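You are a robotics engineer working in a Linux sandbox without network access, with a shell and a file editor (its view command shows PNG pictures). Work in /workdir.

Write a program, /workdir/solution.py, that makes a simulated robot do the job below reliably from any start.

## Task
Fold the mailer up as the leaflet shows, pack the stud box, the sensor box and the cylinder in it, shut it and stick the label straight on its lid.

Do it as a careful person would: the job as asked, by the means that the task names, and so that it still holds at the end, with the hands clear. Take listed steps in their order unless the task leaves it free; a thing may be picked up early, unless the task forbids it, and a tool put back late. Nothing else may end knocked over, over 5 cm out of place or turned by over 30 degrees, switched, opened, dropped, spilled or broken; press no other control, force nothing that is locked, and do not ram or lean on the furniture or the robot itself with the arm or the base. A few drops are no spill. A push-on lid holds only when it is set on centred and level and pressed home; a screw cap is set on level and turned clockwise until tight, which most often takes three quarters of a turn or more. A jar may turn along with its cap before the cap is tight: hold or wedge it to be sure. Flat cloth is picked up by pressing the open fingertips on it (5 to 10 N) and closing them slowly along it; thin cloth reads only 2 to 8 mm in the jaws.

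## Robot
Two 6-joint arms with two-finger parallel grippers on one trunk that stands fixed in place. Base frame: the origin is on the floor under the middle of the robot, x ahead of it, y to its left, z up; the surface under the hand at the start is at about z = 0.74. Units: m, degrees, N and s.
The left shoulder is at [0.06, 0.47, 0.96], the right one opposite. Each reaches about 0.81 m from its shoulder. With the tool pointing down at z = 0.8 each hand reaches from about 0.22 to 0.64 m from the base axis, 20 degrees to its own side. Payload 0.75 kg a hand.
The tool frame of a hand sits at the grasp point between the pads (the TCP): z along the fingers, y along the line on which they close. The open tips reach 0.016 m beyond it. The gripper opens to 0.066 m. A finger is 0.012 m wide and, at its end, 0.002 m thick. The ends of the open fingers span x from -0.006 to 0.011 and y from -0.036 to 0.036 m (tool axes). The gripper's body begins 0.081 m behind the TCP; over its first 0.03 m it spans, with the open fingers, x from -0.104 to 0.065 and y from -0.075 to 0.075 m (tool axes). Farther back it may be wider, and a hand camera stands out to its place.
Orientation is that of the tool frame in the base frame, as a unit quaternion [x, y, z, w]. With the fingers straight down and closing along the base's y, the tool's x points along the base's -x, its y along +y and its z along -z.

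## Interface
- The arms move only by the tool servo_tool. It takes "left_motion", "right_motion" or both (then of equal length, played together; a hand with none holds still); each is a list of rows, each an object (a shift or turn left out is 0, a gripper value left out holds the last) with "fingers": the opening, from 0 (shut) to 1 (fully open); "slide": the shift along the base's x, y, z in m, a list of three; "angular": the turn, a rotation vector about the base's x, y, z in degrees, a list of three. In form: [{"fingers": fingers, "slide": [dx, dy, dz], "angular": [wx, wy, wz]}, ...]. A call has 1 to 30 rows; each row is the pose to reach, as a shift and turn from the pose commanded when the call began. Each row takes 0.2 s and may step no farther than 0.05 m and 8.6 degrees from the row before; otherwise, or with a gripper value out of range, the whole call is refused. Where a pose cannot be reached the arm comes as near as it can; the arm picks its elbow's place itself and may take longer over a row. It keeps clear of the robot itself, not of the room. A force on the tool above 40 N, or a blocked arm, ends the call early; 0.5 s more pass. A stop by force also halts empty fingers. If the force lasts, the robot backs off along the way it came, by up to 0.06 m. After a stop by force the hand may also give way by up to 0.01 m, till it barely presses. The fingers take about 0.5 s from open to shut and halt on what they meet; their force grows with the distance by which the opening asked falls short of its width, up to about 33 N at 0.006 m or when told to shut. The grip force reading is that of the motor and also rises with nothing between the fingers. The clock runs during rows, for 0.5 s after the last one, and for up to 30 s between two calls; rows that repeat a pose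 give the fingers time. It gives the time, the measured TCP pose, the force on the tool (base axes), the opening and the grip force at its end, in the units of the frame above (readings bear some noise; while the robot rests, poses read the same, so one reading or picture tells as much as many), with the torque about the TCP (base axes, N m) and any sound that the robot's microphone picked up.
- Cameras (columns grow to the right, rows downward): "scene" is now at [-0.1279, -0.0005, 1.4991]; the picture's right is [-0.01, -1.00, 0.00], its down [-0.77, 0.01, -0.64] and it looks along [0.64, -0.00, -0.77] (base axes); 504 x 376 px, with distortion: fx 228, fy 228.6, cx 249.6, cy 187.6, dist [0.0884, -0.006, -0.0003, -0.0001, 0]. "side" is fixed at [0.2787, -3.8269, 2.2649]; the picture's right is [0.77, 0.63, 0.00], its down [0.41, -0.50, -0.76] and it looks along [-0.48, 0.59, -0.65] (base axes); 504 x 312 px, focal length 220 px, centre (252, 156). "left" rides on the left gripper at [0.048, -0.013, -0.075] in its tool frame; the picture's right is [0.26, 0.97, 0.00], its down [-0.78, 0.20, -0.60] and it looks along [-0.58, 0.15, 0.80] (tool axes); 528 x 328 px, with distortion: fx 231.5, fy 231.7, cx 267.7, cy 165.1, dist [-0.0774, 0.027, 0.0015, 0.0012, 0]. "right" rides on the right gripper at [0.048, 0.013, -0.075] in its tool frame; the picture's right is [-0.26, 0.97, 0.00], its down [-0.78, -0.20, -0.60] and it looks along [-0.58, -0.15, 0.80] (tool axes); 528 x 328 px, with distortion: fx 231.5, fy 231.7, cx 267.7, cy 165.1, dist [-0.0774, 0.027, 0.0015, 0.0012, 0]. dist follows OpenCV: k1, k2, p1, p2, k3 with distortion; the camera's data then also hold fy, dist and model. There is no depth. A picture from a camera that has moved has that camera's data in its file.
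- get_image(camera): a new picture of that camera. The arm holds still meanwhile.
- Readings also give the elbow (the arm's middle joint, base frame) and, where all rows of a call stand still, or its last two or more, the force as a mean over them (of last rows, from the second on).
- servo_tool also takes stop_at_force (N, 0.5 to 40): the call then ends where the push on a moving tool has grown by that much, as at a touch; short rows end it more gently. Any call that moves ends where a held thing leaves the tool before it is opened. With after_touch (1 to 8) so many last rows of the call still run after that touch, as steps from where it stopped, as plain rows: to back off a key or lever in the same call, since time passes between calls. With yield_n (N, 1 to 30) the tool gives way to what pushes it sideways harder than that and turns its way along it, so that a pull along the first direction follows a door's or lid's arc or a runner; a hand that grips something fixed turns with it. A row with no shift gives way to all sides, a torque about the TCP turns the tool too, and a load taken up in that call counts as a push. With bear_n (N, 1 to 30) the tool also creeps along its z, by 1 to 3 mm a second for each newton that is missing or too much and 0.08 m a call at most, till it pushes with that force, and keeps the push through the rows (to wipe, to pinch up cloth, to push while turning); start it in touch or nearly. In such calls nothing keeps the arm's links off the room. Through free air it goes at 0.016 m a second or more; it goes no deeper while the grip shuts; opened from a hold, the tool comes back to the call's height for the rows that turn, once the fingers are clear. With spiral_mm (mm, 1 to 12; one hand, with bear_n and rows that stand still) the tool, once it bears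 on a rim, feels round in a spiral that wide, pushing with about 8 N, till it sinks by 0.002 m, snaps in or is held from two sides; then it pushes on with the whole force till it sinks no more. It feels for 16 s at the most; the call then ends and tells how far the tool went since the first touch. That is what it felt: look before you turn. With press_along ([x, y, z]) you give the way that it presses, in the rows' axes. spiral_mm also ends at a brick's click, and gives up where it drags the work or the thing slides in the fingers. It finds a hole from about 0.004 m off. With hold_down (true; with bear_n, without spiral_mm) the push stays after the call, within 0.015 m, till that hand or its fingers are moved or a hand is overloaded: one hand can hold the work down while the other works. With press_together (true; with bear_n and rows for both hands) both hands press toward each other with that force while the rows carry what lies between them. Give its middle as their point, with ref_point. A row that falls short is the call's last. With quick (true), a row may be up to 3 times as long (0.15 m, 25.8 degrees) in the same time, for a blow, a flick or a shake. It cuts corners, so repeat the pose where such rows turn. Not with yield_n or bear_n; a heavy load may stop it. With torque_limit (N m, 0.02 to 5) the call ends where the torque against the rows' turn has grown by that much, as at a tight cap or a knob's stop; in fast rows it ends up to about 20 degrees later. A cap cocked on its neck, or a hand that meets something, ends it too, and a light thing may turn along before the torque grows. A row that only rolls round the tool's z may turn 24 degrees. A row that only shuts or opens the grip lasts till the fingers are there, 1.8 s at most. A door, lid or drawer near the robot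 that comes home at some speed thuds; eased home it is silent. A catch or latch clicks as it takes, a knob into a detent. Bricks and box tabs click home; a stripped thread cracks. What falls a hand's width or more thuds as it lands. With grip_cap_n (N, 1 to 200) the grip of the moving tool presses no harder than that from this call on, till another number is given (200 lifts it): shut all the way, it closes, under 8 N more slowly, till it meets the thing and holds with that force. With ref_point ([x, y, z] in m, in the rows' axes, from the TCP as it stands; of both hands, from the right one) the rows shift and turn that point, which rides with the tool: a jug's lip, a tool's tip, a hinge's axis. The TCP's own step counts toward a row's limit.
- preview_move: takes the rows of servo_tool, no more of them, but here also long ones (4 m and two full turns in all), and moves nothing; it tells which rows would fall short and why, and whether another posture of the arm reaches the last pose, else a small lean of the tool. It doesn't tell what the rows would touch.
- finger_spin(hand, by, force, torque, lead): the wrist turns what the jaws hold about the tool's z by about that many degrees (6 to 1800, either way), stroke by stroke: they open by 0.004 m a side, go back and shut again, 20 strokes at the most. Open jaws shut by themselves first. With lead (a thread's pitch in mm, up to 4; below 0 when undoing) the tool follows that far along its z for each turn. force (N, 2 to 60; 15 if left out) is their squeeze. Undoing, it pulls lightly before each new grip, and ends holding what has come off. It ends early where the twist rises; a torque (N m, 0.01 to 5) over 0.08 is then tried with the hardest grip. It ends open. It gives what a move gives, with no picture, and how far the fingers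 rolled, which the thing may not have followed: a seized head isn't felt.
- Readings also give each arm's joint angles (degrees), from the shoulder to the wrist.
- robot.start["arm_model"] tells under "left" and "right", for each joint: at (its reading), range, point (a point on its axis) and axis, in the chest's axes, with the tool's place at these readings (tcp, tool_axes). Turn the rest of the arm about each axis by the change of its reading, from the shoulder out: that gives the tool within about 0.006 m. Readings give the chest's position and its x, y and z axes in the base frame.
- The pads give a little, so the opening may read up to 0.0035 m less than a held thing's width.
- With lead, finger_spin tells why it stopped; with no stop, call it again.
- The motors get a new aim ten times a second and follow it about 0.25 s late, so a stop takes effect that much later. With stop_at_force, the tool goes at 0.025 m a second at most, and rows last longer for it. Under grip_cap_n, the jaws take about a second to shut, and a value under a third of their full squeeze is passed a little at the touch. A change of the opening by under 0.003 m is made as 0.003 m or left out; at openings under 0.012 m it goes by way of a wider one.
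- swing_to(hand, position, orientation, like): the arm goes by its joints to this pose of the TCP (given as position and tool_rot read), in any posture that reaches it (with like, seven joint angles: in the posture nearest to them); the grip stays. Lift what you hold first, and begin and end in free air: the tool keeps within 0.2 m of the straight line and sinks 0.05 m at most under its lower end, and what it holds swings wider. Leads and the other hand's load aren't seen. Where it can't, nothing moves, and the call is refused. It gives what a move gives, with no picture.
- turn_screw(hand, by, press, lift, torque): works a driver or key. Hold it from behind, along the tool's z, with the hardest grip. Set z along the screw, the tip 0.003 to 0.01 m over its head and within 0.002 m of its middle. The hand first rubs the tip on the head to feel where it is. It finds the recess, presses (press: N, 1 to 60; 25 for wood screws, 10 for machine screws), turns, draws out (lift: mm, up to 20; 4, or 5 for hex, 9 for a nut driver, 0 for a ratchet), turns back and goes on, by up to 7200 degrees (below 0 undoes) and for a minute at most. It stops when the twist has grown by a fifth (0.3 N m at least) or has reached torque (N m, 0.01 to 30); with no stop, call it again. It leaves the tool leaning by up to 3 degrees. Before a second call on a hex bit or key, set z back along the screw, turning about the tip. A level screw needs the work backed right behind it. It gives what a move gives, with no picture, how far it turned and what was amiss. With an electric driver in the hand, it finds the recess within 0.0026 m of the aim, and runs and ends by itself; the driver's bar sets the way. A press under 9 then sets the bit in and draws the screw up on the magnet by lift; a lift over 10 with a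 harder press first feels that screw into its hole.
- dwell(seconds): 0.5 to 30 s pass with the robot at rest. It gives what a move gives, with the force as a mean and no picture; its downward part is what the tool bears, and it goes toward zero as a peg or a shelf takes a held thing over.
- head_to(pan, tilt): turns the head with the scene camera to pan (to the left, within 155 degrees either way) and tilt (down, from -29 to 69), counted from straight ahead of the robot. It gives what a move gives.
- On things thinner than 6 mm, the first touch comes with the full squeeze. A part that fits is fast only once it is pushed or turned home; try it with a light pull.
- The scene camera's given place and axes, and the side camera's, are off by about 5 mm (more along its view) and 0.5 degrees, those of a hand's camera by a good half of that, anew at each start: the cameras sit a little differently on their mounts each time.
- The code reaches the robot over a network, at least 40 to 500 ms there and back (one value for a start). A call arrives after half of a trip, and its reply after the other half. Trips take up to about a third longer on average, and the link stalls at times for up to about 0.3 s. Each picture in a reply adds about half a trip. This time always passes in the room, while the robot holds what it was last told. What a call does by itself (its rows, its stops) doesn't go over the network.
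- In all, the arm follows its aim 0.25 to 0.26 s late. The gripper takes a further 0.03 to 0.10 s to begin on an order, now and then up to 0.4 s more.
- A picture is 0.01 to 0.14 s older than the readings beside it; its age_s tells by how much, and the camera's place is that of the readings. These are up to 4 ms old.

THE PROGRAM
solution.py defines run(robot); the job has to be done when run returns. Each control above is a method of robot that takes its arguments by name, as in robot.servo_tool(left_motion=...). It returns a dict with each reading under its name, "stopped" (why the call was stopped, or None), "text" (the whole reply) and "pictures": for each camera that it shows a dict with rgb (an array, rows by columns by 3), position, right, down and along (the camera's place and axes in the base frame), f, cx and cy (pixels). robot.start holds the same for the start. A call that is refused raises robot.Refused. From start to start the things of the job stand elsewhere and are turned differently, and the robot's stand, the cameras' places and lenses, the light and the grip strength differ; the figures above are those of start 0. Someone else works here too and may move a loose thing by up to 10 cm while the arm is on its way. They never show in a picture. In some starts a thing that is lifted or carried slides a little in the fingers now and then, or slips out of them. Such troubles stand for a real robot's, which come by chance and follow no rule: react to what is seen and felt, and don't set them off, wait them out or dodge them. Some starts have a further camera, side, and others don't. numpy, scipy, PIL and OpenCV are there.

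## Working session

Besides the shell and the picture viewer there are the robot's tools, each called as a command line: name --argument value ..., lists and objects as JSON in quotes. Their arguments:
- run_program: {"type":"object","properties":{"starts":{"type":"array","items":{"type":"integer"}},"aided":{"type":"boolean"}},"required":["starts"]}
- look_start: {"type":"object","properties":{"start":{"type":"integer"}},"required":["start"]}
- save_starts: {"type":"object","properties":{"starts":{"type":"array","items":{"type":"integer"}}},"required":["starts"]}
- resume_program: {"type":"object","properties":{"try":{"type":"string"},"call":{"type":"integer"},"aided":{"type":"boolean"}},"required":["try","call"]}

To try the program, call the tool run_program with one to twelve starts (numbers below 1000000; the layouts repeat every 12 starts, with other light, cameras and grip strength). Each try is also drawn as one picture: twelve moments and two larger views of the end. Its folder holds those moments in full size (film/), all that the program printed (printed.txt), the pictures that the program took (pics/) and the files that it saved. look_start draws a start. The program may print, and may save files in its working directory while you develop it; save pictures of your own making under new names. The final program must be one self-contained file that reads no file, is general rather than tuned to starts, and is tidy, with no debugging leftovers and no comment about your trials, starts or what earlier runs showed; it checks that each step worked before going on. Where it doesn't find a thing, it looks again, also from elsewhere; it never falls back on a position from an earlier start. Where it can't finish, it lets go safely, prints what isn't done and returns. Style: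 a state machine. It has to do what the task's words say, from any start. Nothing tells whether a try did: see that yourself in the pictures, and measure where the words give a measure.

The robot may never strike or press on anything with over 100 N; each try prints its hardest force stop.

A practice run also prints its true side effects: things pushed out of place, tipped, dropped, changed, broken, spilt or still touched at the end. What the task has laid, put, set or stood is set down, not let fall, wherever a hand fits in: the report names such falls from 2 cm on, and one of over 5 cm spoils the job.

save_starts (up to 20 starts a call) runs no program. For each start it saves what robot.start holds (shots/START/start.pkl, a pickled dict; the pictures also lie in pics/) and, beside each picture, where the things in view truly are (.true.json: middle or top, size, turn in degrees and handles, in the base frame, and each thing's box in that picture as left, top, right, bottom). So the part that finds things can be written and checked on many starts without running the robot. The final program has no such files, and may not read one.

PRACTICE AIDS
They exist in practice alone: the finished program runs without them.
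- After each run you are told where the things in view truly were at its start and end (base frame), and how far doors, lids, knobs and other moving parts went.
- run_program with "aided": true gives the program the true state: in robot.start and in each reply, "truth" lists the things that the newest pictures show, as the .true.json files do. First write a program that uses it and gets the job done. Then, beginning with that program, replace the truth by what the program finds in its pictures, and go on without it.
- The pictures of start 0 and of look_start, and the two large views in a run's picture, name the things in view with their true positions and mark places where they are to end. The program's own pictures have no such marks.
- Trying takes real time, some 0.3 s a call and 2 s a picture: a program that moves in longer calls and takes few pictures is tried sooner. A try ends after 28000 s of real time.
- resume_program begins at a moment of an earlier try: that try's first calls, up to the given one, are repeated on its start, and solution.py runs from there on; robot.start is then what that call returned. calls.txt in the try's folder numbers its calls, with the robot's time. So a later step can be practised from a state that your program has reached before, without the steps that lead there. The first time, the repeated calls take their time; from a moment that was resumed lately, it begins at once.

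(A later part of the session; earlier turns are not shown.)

run_program --starts '[0,1,3,5,6,7]' --aided true

```text
start 0: the program ran to its end; ended at 773 s after 415 calls; force stops 0; side effects: spares box left side is still touched; spares box left inner is still touched; picture: runs/084_start0/film.png
truly, at the start (base frame, m): mailer middle [0.329, 0.059, 0.741], turned -108.0 degrees; stud box middle [0.405, 0.331, 0.749], turned 165.0 degrees; mailer inside top [0.333, 0.058, 0.743], turned -108.0 degrees; sensor box middle [0.588, 0.24, 0.748], turned -63.0 degrees; cylinder middle [0.439, 0.439, 0.748], turned 104.0 degrees; label middle [0.444, -0.253, 0.815], turned -125.0 degrees; mailer back wall middle [0.413, 0.032, 0.741], turned to -0.0 degrees (shut 90.0, open 0.0); mailer right back ear middle [0.374, -0.082, 0.741], turned to 0.0 degrees (shut 90.0, open 0.0); mailer right outer wall middle [0.289, -0.064, 0.741], turned to -0.0 degrees (shut 90.0, open 0.0); mailer left inner wall middle [0.391, 0.249, 0.741], turned to 0.0 degrees (shut 90.0, open 0.0); mailer left wall top middle [0.38, 0.216, 0.741], turned to 0.0 degrees (shut 90.0, open 0.0); mailer right wall top middle [0.278, -0.098, 0.741], turned to 0.0 degrees (shut 90.0, open 0.0); mailer left outer wall middle [0.369, 0.183, 0.741], turned to -0.0 degrees (shut 90.0, open 0.0); mailer lid middle [0.495, 0.005, 0.741], turned to -0.0 degrees (shut 90.0, open 0.0); mailer front wall middle [0.246, 0.086, 0.741], turned to 0.0 degrees (shut 90.0, open 0.0); mailer left front ear middle [0.284, 0.2, 0.741], turned to -0.0 degrees (shut 90.0, open 0.0)
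truly, at the end (base frame, m): mailer middle [0.357, 0.12, 0.741], turned -90.0 degrees; stud box middle [0.345, 0.395, 0.749], turned 165.0 degrees; mailer inside top [0.361, 0.12, 0.743], turned -90.0 degrees; sensor box middle [0.563, 0.316, 0.748], turned -63.0 degrees; cylinder middle [0.439, 0.439, 0.748], turned 104.0 degrees; label middle [0.444, -0.253, 0.815], turned -125.0 degrees; mailer left wall top middle [0.357, 0.215, 0.804], turned to 91.9 degrees (shut 90.0, open 0.0); mailer left inner wall middle [0.357, 0.212, 0.773], turned to 88.6 degrees (shut 90.0, open 0.0); mailer left outer wall middle [0.357, 0.219, 0.773], turned to 89.6 degrees (shut 90.0, open 0.0); mailer left back ear middle [0.388, 0.216, 0.772], turned to 89.5 degrees (shut 90.0, open 0.0); mailer left lid wing middle [0.452, 0.231, 0.844], turned to 0.6 degrees (shut 90.0, open 0.0); mailer front wall middle [0.3, 0.12, 0.773], turned to 89.6 degrees (shut 90.0, open 0.0); mailer back wall middle [0.414, 0.121, 0.773], turned to 89.4 degrees (shut 90.0, open 0.0); mailer right wall top middle [0.358, -0.017, 0.793], turned to 53.0 degrees (shut 90.0, open 0.0); mailer lid middle [0.453, 0.121, 0.844], turned to -43.8 degrees (shut 90.0, open 0.0); mailer right inner wall middle [0.358, 0.013, 0.807], turned to 57.5 degrees (shut 90.0, open 0.0)
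truly, parts that move: mailer back wall turns from 90 (shut) to 0 (open) degrees: -0 at the start, -0 to 133.5 on the way, 89.4 at the end; mailer right back ear turns from 90 (shut) to 0 (open) degrees: 0 at the start, -20.3 to 144.2 on the way, 86 at the end; mailer right outer wall turns from 90 (shut) to 0 (open) degrees: -0 at the start, -0 to 90.4 on the way, 50.4 at the end; mailer left inner wall turns from 90 (shut) to 0 (open) degrees: 0 at the start, 0 to 109.9 on the way, 88.6 at the end; mailer left wall top turns from 90 (shut) to 0 (open) degrees: 0 at the start, -3.8 to 98.7 on the way, 91.9 at the end; mailer right wall top turns from 90 (shut) to 0 (open) degrees: 0 at the start, -3.8 to 99.1 on the way, 53 at the end; mailer left outer wall turns from 90 (shut) to 0 (open) degrees: -0 at the start, -0 to 93.5 on the way, 89.6 at the end; mailer lid turns from 90 (shut) to 0 (open) degrees: -0 at the start, -81.1 to 77.5 on the way, -43.8 at the end
left lock@260 right side@319 right lock@360 FAIL@412 Trouble('the right wall did not lock') t=770 real=1293

start 1: the program ran to its end; ended at 815 s after 484 calls; force stops 1, the hardest at 40 N; side effects: spares box flap is still touched; picture: runs/084_start1/film.png
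truly, at the start (base frame, m): mailer middle [0.325, 0.04, 0.741], turned -77.0 degrees; stud box middle [0.446, 0.344, 0.749], turned 151.0 degrees; mailer inside top [0.329, 0.041, 0.743], turned -77.0 degrees; sensor box middle [0.436, 0.257, 0.748], turned -176.0 degrees; cylinder middle [0.215, 0.376, 0.748], turned -56.0 degrees; label middle [0.409, -0.29, 0.815], turned -105.0 degrees; mailer left inner wall middle [0.279, 0.233, 0.741], turned to 0.0 degrees (shut 90.0, open 0.0); mailer right outer wall middle [0.355, -0.087, 0.741], turned to -0.0 degrees (shut 90.0, open 0.0); mailer left wall top middle [0.287, 0.2, 0.741], turned to 0.0 degrees (shut 90.0, open 0.0); mailer left back ear middle [0.382, 0.176, 0.741], turned to 0.0 degrees (shut 90.0, open 0.0); mailer right wall top middle [0.363, -0.121, 0.741], turned to 0.0 degrees (shut 90.0, open 0.0); mailer right back ear middle [0.437, -0.057, 0.741], turned to 0.0 degrees (shut 90.0, open 0.0); mailer right inner wall middle [0.37, -0.154, 0.741], turned to 0.0 degrees (shut 90.0, open 0.0); mailer left outer wall middle [0.295, 0.166, 0.741], turned to -0.0 degrees (shut 90.0, open 0.0); mailer right front ear middle [0.268, -0.097, 0.741], turned to -0.0 degrees (shut 90.0, open 0.0); mailer left lid wing middle [0.47, 0.187, 0.741], turned to 0.0 degrees (shut 90.0, open 0.0)
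truly, at the end (base frame, m): mailer middle [0.29, -0.186, 0.741], turned -34.0 degrees; stud box middle [0.293, -0.179, 0.752], turned -128.0 degrees; mailer inside top [0.292, -0.183, 0.743], turned -34.0 degrees; sensor box middle [0.256, 0.036, 0.748], turned -167.0 degrees; label middle [0.409, -0.29, 0.815], turned -105.0 degrees; mailer tuck flap middle [0.325, -0.134, 0.942], turned to 2.3 degrees (shut 90.0, open 0.0); mailer lid middle [0.322, -0.138, 0.859], turned to -4.8 degrees (shut 90.0, open 0.0); mailer right lid wing middle [0.414, -0.199, 0.86], turned to -1.0 degrees (shut 90.0, open 0.0); mailer right wall top middle [0.369, -0.239, 0.805], turned to 89.4 degrees (shut 90.0, open 0.0); mailer left lid wing middle [0.23, -0.077, 0.86], turned to 3.5 degrees (shut 90.0, open 0.0); mailer right inner wall middle [0.365, -0.237, 0.774], turned to 90.0 degrees (shut 90.0, open 0.0); mailer right outer wall middle [0.371, -0.241, 0.773], turned to 89.6 degrees (shut 90.0, open 0.0); mailer front wall middle [0.258, -0.233, 0.773], turned to 90.5 degrees (shut 90.0, open 0.0); mailer back wall middle [0.321, -0.14, 0.773], turned to 91.2 degrees (shut 90.0, open 0.0); mailer left wall top middle [0.211, -0.133, 0.805], turned to 86.1 degrees (shut 90.0, open 0.0); label feeder middle [0.452, -0.301, 0.777], turned -105.0 degrees
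truly, parts that move: mailer left inner wall turns from 90 (shut) to 0 (open) degrees: 0 at the start, 0 to 109.8 on the way, 92.8 at the end; mailer right outer wall turns from 90 (shut) to 0 (open) degrees: -0 at the start, -0.1 to 90.4 on the way, 89.6 at the end; mailer left wall top turns from 90 (shut) to 0 (open) degrees: 0 at the start, -1.9 to 99.2 on the way, 86.1 at the end; mailer left back ear turns from 90 (shut) to 0 (open) degrees: 0 at the start, -19.9 to 142.7 on the way, 89.5 at the end; mailer right wall top turns from 90 (shut) to 0 (open) degrees: 0 at the start, -1.8 to 98.7 on the way, 89.4 at the end; mailer right back ear turns from 90 (shut) to 0 (open) degrees: 0 at the start, -19.9 to 140.2 on the way, 89.5 at the end; mailer right inner wall turns from 90 (shut) to 0 (open) degrees: 0 at the start, -0.1 to 108.9 on the way, 90 at the end; mailer left outer wall turns from 90 (shut) to 0 (open) degrees: -0 at the start, -0 to 91.7 on the way, 89.6 at the end
pack: a move was cut short (stopped in row 2 (left hand): the force on the tool passed its limit at 40 N (the readings are from after the stop); the commanded pose is now the measured one); trying again
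pack@454 pack@472 flap@472 FAIL@481 Trouble('the left hand cannot reach [ 0.3 -0.1  0.9]') t=815 real=1269

start 3: the program ran to its end; ended at 1025 s after 582 calls; force stops 0; side effects: none; picture: runs/084_start3/film.png
truly, at the start (base frame, m): mailer middle [0.295, 0.027, 0.741], turned -82.0 degrees; stud box middle [0.332, 0.475, 0.749], turned 17.0 degrees; mailer inside top [0.299, 0.028, 0.743], turned -82.0 degrees; sensor box middle [0.39, 0.316, 0.748], turned 6.0 degrees; cylinder middle [0.604, 0.239, 0.748], turned -170.0 degrees; label middle [0.482, -0.27, 0.815], turned -108.0 degrees; mailer front wall middle [0.208, 0.014, 0.741], turned to 0.0 degrees (shut 90.0, open 0.0); mailer right outer wall middle [0.314, -0.101, 0.741], turned to -0.0 degrees (shut 90.0, open 0.0); mailer back wall middle [0.382, 0.04, 0.741], turned to -0.0 degrees (shut 90.0, open 0.0); mailer right front ear middle [0.227, -0.104, 0.741], turned to -0.0 degrees (shut 90.0, open 0.0); mailer right back ear middle [0.398, -0.079, 0.741], turned to 0.0 degrees (shut 90.0, open 0.0); mailer right wall top middle [0.319, -0.136, 0.741], turned to 0.0 degrees (shut 90.0, open 0.0); mailer left outer wall middle [0.276, 0.156, 0.741], turned to -0.0 degrees (shut 90.0, open 0.0); mailer right inner wall middle [0.324, -0.17, 0.741], turned to 0.0 degrees (shut 90.0, open 0.0); mailer left back ear middle [0.363, 0.159, 0.741], turned to 0.0 degrees (shut 90.0, open 0.0); mailer lid middle [0.467, 0.053, 0.741], turned to -0.0 degrees (shut 90.0, open 0.0)
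truly, at the end (base frame, m): mailer middle [0.36, 0.087, 0.741], turned -87.0 degrees; mailer inside top [0.364, 0.087, 0.743], turned -87.0 degrees; label middle [0.358, 0.062, 0.804], turned -87.0 degrees; mailer left wall top middle [0.356, 0.182, 0.805], turned to 88.8 degrees (shut 90.0, open 0.0); mailer left outer wall middle [0.355, 0.185, 0.773], turned to 89.6 degrees (shut 90.0, open 0.0); mailer left lid wing middle [0.357, 0.172, 0.779], turned to 95.3 degrees (shut 90.0, open 0.0); label feeder middle [0.524, -0.283, 0.777], turned -108.0 degrees; orange sensor plug middle [0.531, -0.573, 0.765], turned -90.0 degrees; orange sensor plug middle [0.531, -0.627, 0.765], turned -90.0 degrees; mailer lid middle [0.361, 0.087, 0.802], turned to 91.5 degrees (shut 90.0, open 0.0); mailer front wall middle [0.303, 0.084, 0.773], turned to 89.4 degrees (shut 90.0, open 0.0); orange sensor plug middle [0.531, -0.673, 0.765], turned -90.0 degrees; mailer back wall middle [0.416, 0.09, 0.773], turned to 90.9 degrees (shut 90.0, open 0.0)
truly, parts that move: mailer front wall turns from 90 (shut) to 0 (open) degrees: 0 at the start, 0 to 150.7 on the way, 89.4 at the end; mailer right outer wall turns from 90 (shut) to 0 (open) degrees: -0 at the start, -0.3 to 90.3 on the way, 89.6 at the end; mailer back wall turns from 90 (shut) to 0 (open) degrees: -0 at the start, -0 to 131.5 on the way, 90.9 at the end; mailer right front ear turns from 90 (shut) to 0 (open) degrees: -0 at the start, -37 to 148.7 on the way, 89.5 at the end; mailer right back ear turns from 90 (shut) to 0 (open) degrees: 0 at the start, -17.9 to 141 on the way, 89.5 at the end; mailer right wall top turns from 90 (shut) to 0 (open) degrees: 0 at the start, -3 to 91.3 on the way, 89.7 at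 the end; mailer left outer wall turns from 90 (shut) to 0 (open) degrees: -0 at the start, -0 to 90.4 on the way, 89.6 at the end; mailer right inner wall turns from 90 (shut) to 0 (open) degrees: 0 at the start, 0 to 111.2 on the way, 89.7 at the end
shut@506 label@524 finish@580 done@582 t=1024 real=1517

start 5: the program ran to its end; ended at 506 s after 306 calls; force stops 0; side effects: spares box right back ear is still touched; picture: runs/084_start5/film.png
truly, at the start (base frame, m): mailer middle [0.357, 0.131, 0.741], turned -115.0 degrees; stud box middle [0.568, 0.302, 0.749], turned 151.0 degrees; mailer inside top [0.361, 0.129, 0.743], turned -115.0 degrees; sensor box middle [0.306, 0.442, 0.748], turned 177.0 degrees; cylinder middle [0.535, 0.471, 0.748], turned -60.0 degrees; label middle [0.393, -0.263, 0.815], turned -88.0 degrees; mailer right outer wall middle [0.302, 0.013, 0.741], turned to -0.0 degrees (shut 90.0, open 0.0); mailer right wall top middle [0.287, -0.018, 0.741], turned to 0.0 degrees (shut 90.0, open 0.0); mailer right inner wall middle [0.273, -0.049, 0.741], turned to 0.0 degrees (shut 90.0, open 0.0); mailer right front ear middle [0.228, 0.059, 0.741], turned to -0.0 degrees (shut 90.0, open 0.0); mailer right back ear middle [0.385, -0.014, 0.741], turned to 0.0 degrees (shut 90.0, open 0.0); mailer front wall middle [0.278, 0.168, 0.741], turned to 0.0 degrees (shut 90.0, open 0.0); mailer left inner wall middle [0.442, 0.311, 0.741], turned to 0.0 degrees (shut 90.0, open 0.0); mailer back wall middle [0.437, 0.094, 0.741], turned to -0.0 degrees (shut 90.0, open 0.0); mailer left front ear middle [0.33, 0.277, 0.741], turned to -0.0 degrees (shut 90.0, open 0.0); mailer right lid wing middle [0.469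, -0.043, 0.741], turned to 0.0 degrees (shut 90.0, open 0.0)
truly, at the end (base frame, m): mailer middle [0.416, 0.069, 0.741], turned -95.0 degrees; stud box middle [0.568, 0.302, 0.749], turned 151.0 degrees; mailer inside top [0.42, 0.069, 0.743], turned -95.0 degrees; sensor box middle [0.306, 0.442, 0.748], turned 177.0 degrees; cylinder middle [0.535, 0.471, 0.748], turned -60.0 degrees; label middle [0.393, -0.263, 0.815], turned -88.0 degrees; mailer right back ear middle [0.439, -0.031, 0.771], turned to 82.5 degrees (shut 90.0, open 0.0); mailer right front ear middle [0.376, -0.025, 0.773], turned to 85.0 degrees (shut 90.0, open 0.0); mailer right outer wall middle [0.406, -0.06, 0.742], turned to 0.8 degrees (shut 90.0, open 0.0); mailer right wall top middle [0.403, -0.095, 0.742], turned to 0.2 degrees (shut 90.0, open 0.0); mailer right lid wing middle [0.501, -0.048, 0.845], turned to 0.5 degrees (shut 90.0, open 0.0); mailer back wall middle [0.472, 0.065, 0.773], turned to 91.1 degrees (shut 90.0, open 0.0); mailer right inner wall middle [0.4, -0.129, 0.743], turned to -0.1 degrees (shut 90.0, open 0.0); mailer front wall middle [0.359, 0.074, 0.773], turned to 87.8 degrees (shut 90.0, open 0.0); mailer lid middle [0.509, 0.062, 0.844], turned to -44.8 degrees (shut 90.0, open 0.0); mailer left wall top middle [0.427, 0.206, 0.794], turned to 50.5 degrees (shut 90.0, open 0.0)
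truly, parts that move: mailer right outer wall turns from 90 (shut) to 0 (open) degrees: -0 at the start, -0 to 0.8 on the way, 0.8 at the end; mailer right wall top turns from 90 (shut) to 0 (open) degrees: 0 at the start, 0 to 0.4 on the way, 0.2 at the end; mailer right inner wall turns from 90 (shut) to 0 (open) degrees: 0 at the start, -0.1 to 0 on the way, -0.1 at the end; mailer right front ear turns from 90 (shut) to 0 (open) degrees: -0 at the start, -31.3 to 149.3 on the way, 85 at the end; mailer right back ear turns from 90 (shut) to 0 (open) degrees: 0 at the start, -24.1 to 144.4 on the way, 82.5 at the end; mailer front wall turns from 90 (shut) to 0 (open) degrees: 0 at the start, 0 to 149.3 on the way, 87.8 at the end; mailer left inner wall turns from 90 (shut) to 0 (open) degrees: 0 at the start, 0 to 109.8 on the way, 57.6 at the end; mailer back wall turns from 90 (shut) to 0 (open) degrees: -0 at the start, -0 to 133.1 on the way, 91.1 at the end
right ears@144 left side@172 left lock@225 FAIL@303 Trouble('the left wall did not lock') t=505 real=898

start 6: the program ran to its end; ended at 190 s after 123 calls; force stops 0; side effects: none; picture: runs/084_start6/film.png
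truly, at the start (base frame, m): mailer middle [0.353, 0.106, 0.741], turned -125.0 degrees; stud box middle [0.276, 0.437, 0.749], turned -68.0 degrees; mailer inside top [0.356, 0.104, 0.743], turned -125.0 degrees; sensor box middle [0.507, 0.457, 0.748], turned -5.0 degrees; cylinder middle [0.37, 0.335, 0.748], turned 152.0 degrees; label middle [0.529, -0.299, 0.815], turned -53.0 degrees; mailer right outer wall middle [0.278, -0.001, 0.741], turned to -0.0 degrees (shut 90.0, open 0.0); mailer right wall top middle [0.258, -0.03, 0.741], turned to 0.0 degrees (shut 90.0, open 0.0); mailer right front ear middle [0.213, 0.057, 0.741], turned to -0.0 degrees (shut 90.0, open 0.0); mailer right back ear middle [0.355, -0.042, 0.741], turned to 0.0 degrees (shut 90.0, open 0.0); mailer right inner wall middle [0.239, -0.058, 0.741], turned to 0.0 degrees (shut 90.0, open 0.0); mailer front wall middle [0.28, 0.156, 0.741], turned to 0.0 degrees (shut 90.0, open 0.0); mailer back wall middle [0.425, 0.056, 0.741], turned to -0.0 degrees (shut 90.0, open 0.0); mailer right lid wing middle [0.433, -0.084, 0.741], turned to 0.0 degrees (shut 90.0, open 0.0); mailer lid middle [0.496, 0.006, 0.741], turned to -0.0 degrees (shut 90.0, open 0.0); mailer left outer wall middle [0.427, 0.213, 0.741], turned to -0.0 degrees (shut 90.0, open 0.0)
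truly, at the end (base frame, m): mailer middle [0.258, 0.052, 0.741], turned -88.0 degrees; stud box middle [0.276, 0.437, 0.749], turned -68.0 degrees; mailer inside top [0.262, 0.052, 0.743], turned -88.0 degrees; cylinder middle [0.403, 0.395, 0.748], turned 151.0 degrees; label middle [0.529, -0.299, 0.815], turned -53.0 degrees; mailer right inner wall middle [0.263, -0.147, 0.742], turned to -0.1 degrees (shut 90.0, open 0.0); mailer right lid wing middle [0.411, -0.054, 0.808], turned to 0.1 degrees (shut 90.0, open 0.0); mailer left lid wing middle [0.404, 0.166, 0.809], turned to 3.5 degrees (shut 90.0, open 0.0); mailer left inner wall middle [0.252, 0.251, 0.742], turned to -0.1 degrees (shut 90.0, open 0.0); mailer right wall top middle [0.262, -0.113, 0.742], turned to 0.2 degrees (shut 90.0, open 0.0); mailer right back ear middle [0.345, -0.066, 0.753], turned to -0.0 degrees (shut 90.0, open 0.0); mailer left wall top middle [0.253, 0.216, 0.742], turned to 0.1 degrees (shut 90.0, open 0.0); mailer left back ear middle [0.338, 0.174, 0.753], turned to 0.1 degrees (shut 90.0, open 0.0); mailer right outer wall middle [0.261, -0.078, 0.742], turned to 0.2 degrees (shut 90.0, open 0.0); mailer left outer wall middle [0.254, 0.182, 0.742], turned to 0.2 degrees (shut 90.0, open 0.0); mailer right front ear middle [0.175, -0.071, 0.742], turned to 0.0 degrees (shut 90.0, open 0.0)
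truly, parts that move: mailer right outer wall turns from 90 (shut) to 0 (open) degrees: -0 at the start, -0 to 0.3 on the way, 0.2 at the end; mailer right wall top turns from 90 (shut) to 0 (open) degrees: 0 at the start, 0 to 0.4 on the way, 0.2 at the end; mailer right front ear turns from 90 (shut) to 0 (open) degrees: -0 at the start, -0 to 0.1 on the way, 0 at the end; mailer right back ear turns from 90 (shut) to 0 (open) degrees: 0 at the start, 0 to 0.1 on the way, -0 at the end; mailer right inner wall turns from 90 (shut) to 0 (open) degrees: 0 at the start, -0.1 to 0 on the way, -0.1 at the end; mailer front wall turns from 90 (shut) to 0 (open) degrees: 0 at the start, 0 to 0.2 on the way, 0.2 at the end; mailer back wall turns from 90 (shut) to 0 (open) degrees: -0 at the start, -0 to 69.9 on the way, 23 at the end; mailer right lid wing turns from 90 (shut) to 0 (open) degrees: 0 at the start, 0 to 0.1 on the way, 0.1 at the end
square up@57 square up@73 back wall@78 FAIL@120 Trouble('the back wall does not stand') t=190 real=332

start 7: the program ran to its end; ended at 914 s after 516 calls; force stops 0; side effects: spares label is still touched; picture: runs/084_start7/film.png
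truly, at the start (base frame, m): mailer middle [0.318, 0.061, 0.741], turned -108.0 degrees; stud box middle [0.356, 0.418, 0.749], turned 167.0 degrees; mailer inside top [0.322, 0.06, 0.743], turned -108.0 degrees; sensor box middle [0.47, 0.433, 0.748], turned -75.0 degrees; cylinder middle [0.462, 0.315, 0.748], turned 156.0 degrees; label middle [0.329, -0.281, 0.815], turned -82.0 degrees; mailer right outer wall middle [0.279, -0.063, 0.741], turned to -0.0 degrees (shut 90.0, open 0.0); mailer right wall top middle [0.268, -0.096, 0.741], turned to 0.0 degrees (shut 90.0, open 0.0); mailer right back ear middle [0.364, -0.079, 0.741], turned to 0.0 degrees (shut 90.0, open 0.0); mailer back wall middle [0.402, 0.035, 0.741], turned to -0.0 degrees (shut 90.0, open 0.0); mailer front wall middle [0.234, 0.088, 0.741], turned to 0.0 degrees (shut 90.0, open 0.0); mailer right inner wall middle [0.258, -0.128, 0.741], turned to 0.0 degrees (shut 90.0, open 0.0); mailer right lid wing middle [0.451, -0.097, 0.741], turned to 0.0 degrees (shut 90.0, open 0.0); mailer lid middle [0.484, 0.009, 0.741], turned to -0.0 degrees (shut 90.0, open 0.0); mailer left outer wall middle [0.357, 0.185, 0.741], turned to -0.0 degrees (shut 90.0, open 0.0); mailer left back ear middle [0.437, 0.149, 0.741], turned to 0.0 degrees (shut 90.0, open 0.0)
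truly, at the end (base frame, m): label middle [0.329, -0.281, 0.818], turned -82.0 degrees; label feeder middle [0.374, -0.275, 0.777], turned -82.0 degrees; orange sensor plug middle [0.531, -0.523, 0.765], turned -90.0 degrees; mailer right wall top middle [0.352, -0.027, 0.804], turned to 91.2 degrees (shut 90.0, open 0.0); mailer right outer wall middle [0.352, -0.03, 0.773], turned to 89.6 degrees (shut 90.0, open 0.0); mailer right inner wall middle [0.352, -0.023, 0.773], turned to 88.2 degrees (shut 90.0, open 0.0); orange sensor plug middle [0.531, -0.577, 0.765], turned -90.0 degrees; mailer left wall top middle [0.353, 0.163, 0.805], turned to 89.5 degrees (shut 90.0, open 0.0); mailer left outer wall middle [0.353, 0.167, 0.773], turned to 89.6 degrees (shut 90.0, open 0.0); orange sensor plug middle [0.531, -0.623, 0.765], turned -90.0 degrees; mailer left inner wall middle [0.353, 0.16, 0.774], turned to 89.8 degrees (shut 90.0, open 0.0); yellow sensor lead middle [0.617, -0.55, 0.754]; mailer lid middle [0.353, 0.068, 0.802], turned to 91.2 degrees (shut 90.0, open 0.0); leaflet middle [0.712, -0.223, 0.873], turned -98.0 degrees; mailer front wall middle [0.295, 0.068, 0.773], turned to 89.2 degrees (shut 90.0, open 0.0); orange sensor plug middle [0.531, -0.677, 0.765], turned -90.0 degrees
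truly, parts that move: mailer right outer wall turns from 90 (shut) to 0 (open) degrees: -0 at the start, -0 to 90.4 on the way, 89.6 at the end; mailer right wall top turns from 90 (shut) to 0 (open) degrees: 0 at the start, -3.6 to 99.1 on the way, 91.2 at the end; mailer right back ear turns from 90 (shut) to 0 (open) degrees: 0 at the start, -27.8 to 140.7 on the way, 89.5 at the end; mailer back wall turns from 90 (shut) to 0 (open) degrees: -0 at the start, -0 to 131.9 on the way, 91.2 at the end; mailer front wall turns from 90 (shut) to 0 (open) degrees: 0 at the start, 0 to 150 on the way, 89.2 at the end; mailer right inner wall turns from 90 (shut) to 0 (open) degrees: 0 at the start, -0.1 to 109.8 on the way, 88.2 at the end; mailer right lid wing turns from 90 (shut) to 0 (open) degrees: 0 at the start, -6.9 to 172 on the way, 95.9 at the end; mailer lid turns from 90 (shut) to 0 (open) degrees: -0 at the start, -83.1 to 91.2 on the way, 91.2 at the end
wings@459 shut@482 label@500 FAIL@513 Trouble('the fingers have met the feeder') t=914 real=1438
```

```bash
cd /workdir; ls; wc -l src/* dev/*.py
```

```text
build.sh
dev
mont.py
old
pics
runs
shots
solution.py
src
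start0
    84 src/10_base.py
   280 src/20_arm.py
    48 src/25_box.py
   111 src/27_bench.py
   239 src/30_view.py
     9 src/40_survey.py
   123 src/50_hand.py
   214 src/60_fold.py
    43 src/65_pack.py
    82 src/70_shut.py
    52 src/75_label.py
   416 src/90_job.py
     3 dev/a0.py
     2 dev/a1.py
    23 dev/a2.py
     9 dev/c1.py
    14 dev/c2.py
    11 dev/c3.py
    10 dev/c4.py
    10 dev/c5.py
    11 dev/c6.py
    19 dev/c7.py
    23 dev/c8.py
    87 dev/clear.py
    63 dev/dry.py
    19 dev/e1.py
    10 dev/e10.py
    24 dev/e11.py
    29 dev/e12.py
     9 dev/e13.py
    16 dev/e14.py
    18 dev/e15.py
    13 dev/e16.py
     6 dev/e17.py
     9 dev/e18.py
    11 dev/e19.py
    33 dev/e2.py
    10 dev/e20.py
     7 dev/e21.py
    16 dev/e22.py
    15 dev/e23.py
    10 dev/e24.py
    11 dev/e25.py
    11 dev/e26.py
    14 dev/e27.py
    15 dev/e28.py
    38 dev/e3.py
    21 dev/e30.py
    16 dev/e31.py
    32 dev/e4.py
    24 dev/e5.py
    20 dev/e6.py
    15 dev/e7.py
    19 dev/e8.py
    22 dev/e9.py
    47 dev/flat.py
   152 dev/harness.py
    41 dev/kin.py
     7 dev/lib.py
     6 dev/sub.py
    19 dev/t1.py
    15 dev/t2.py
    12 dev/top.py
  2798 total
```

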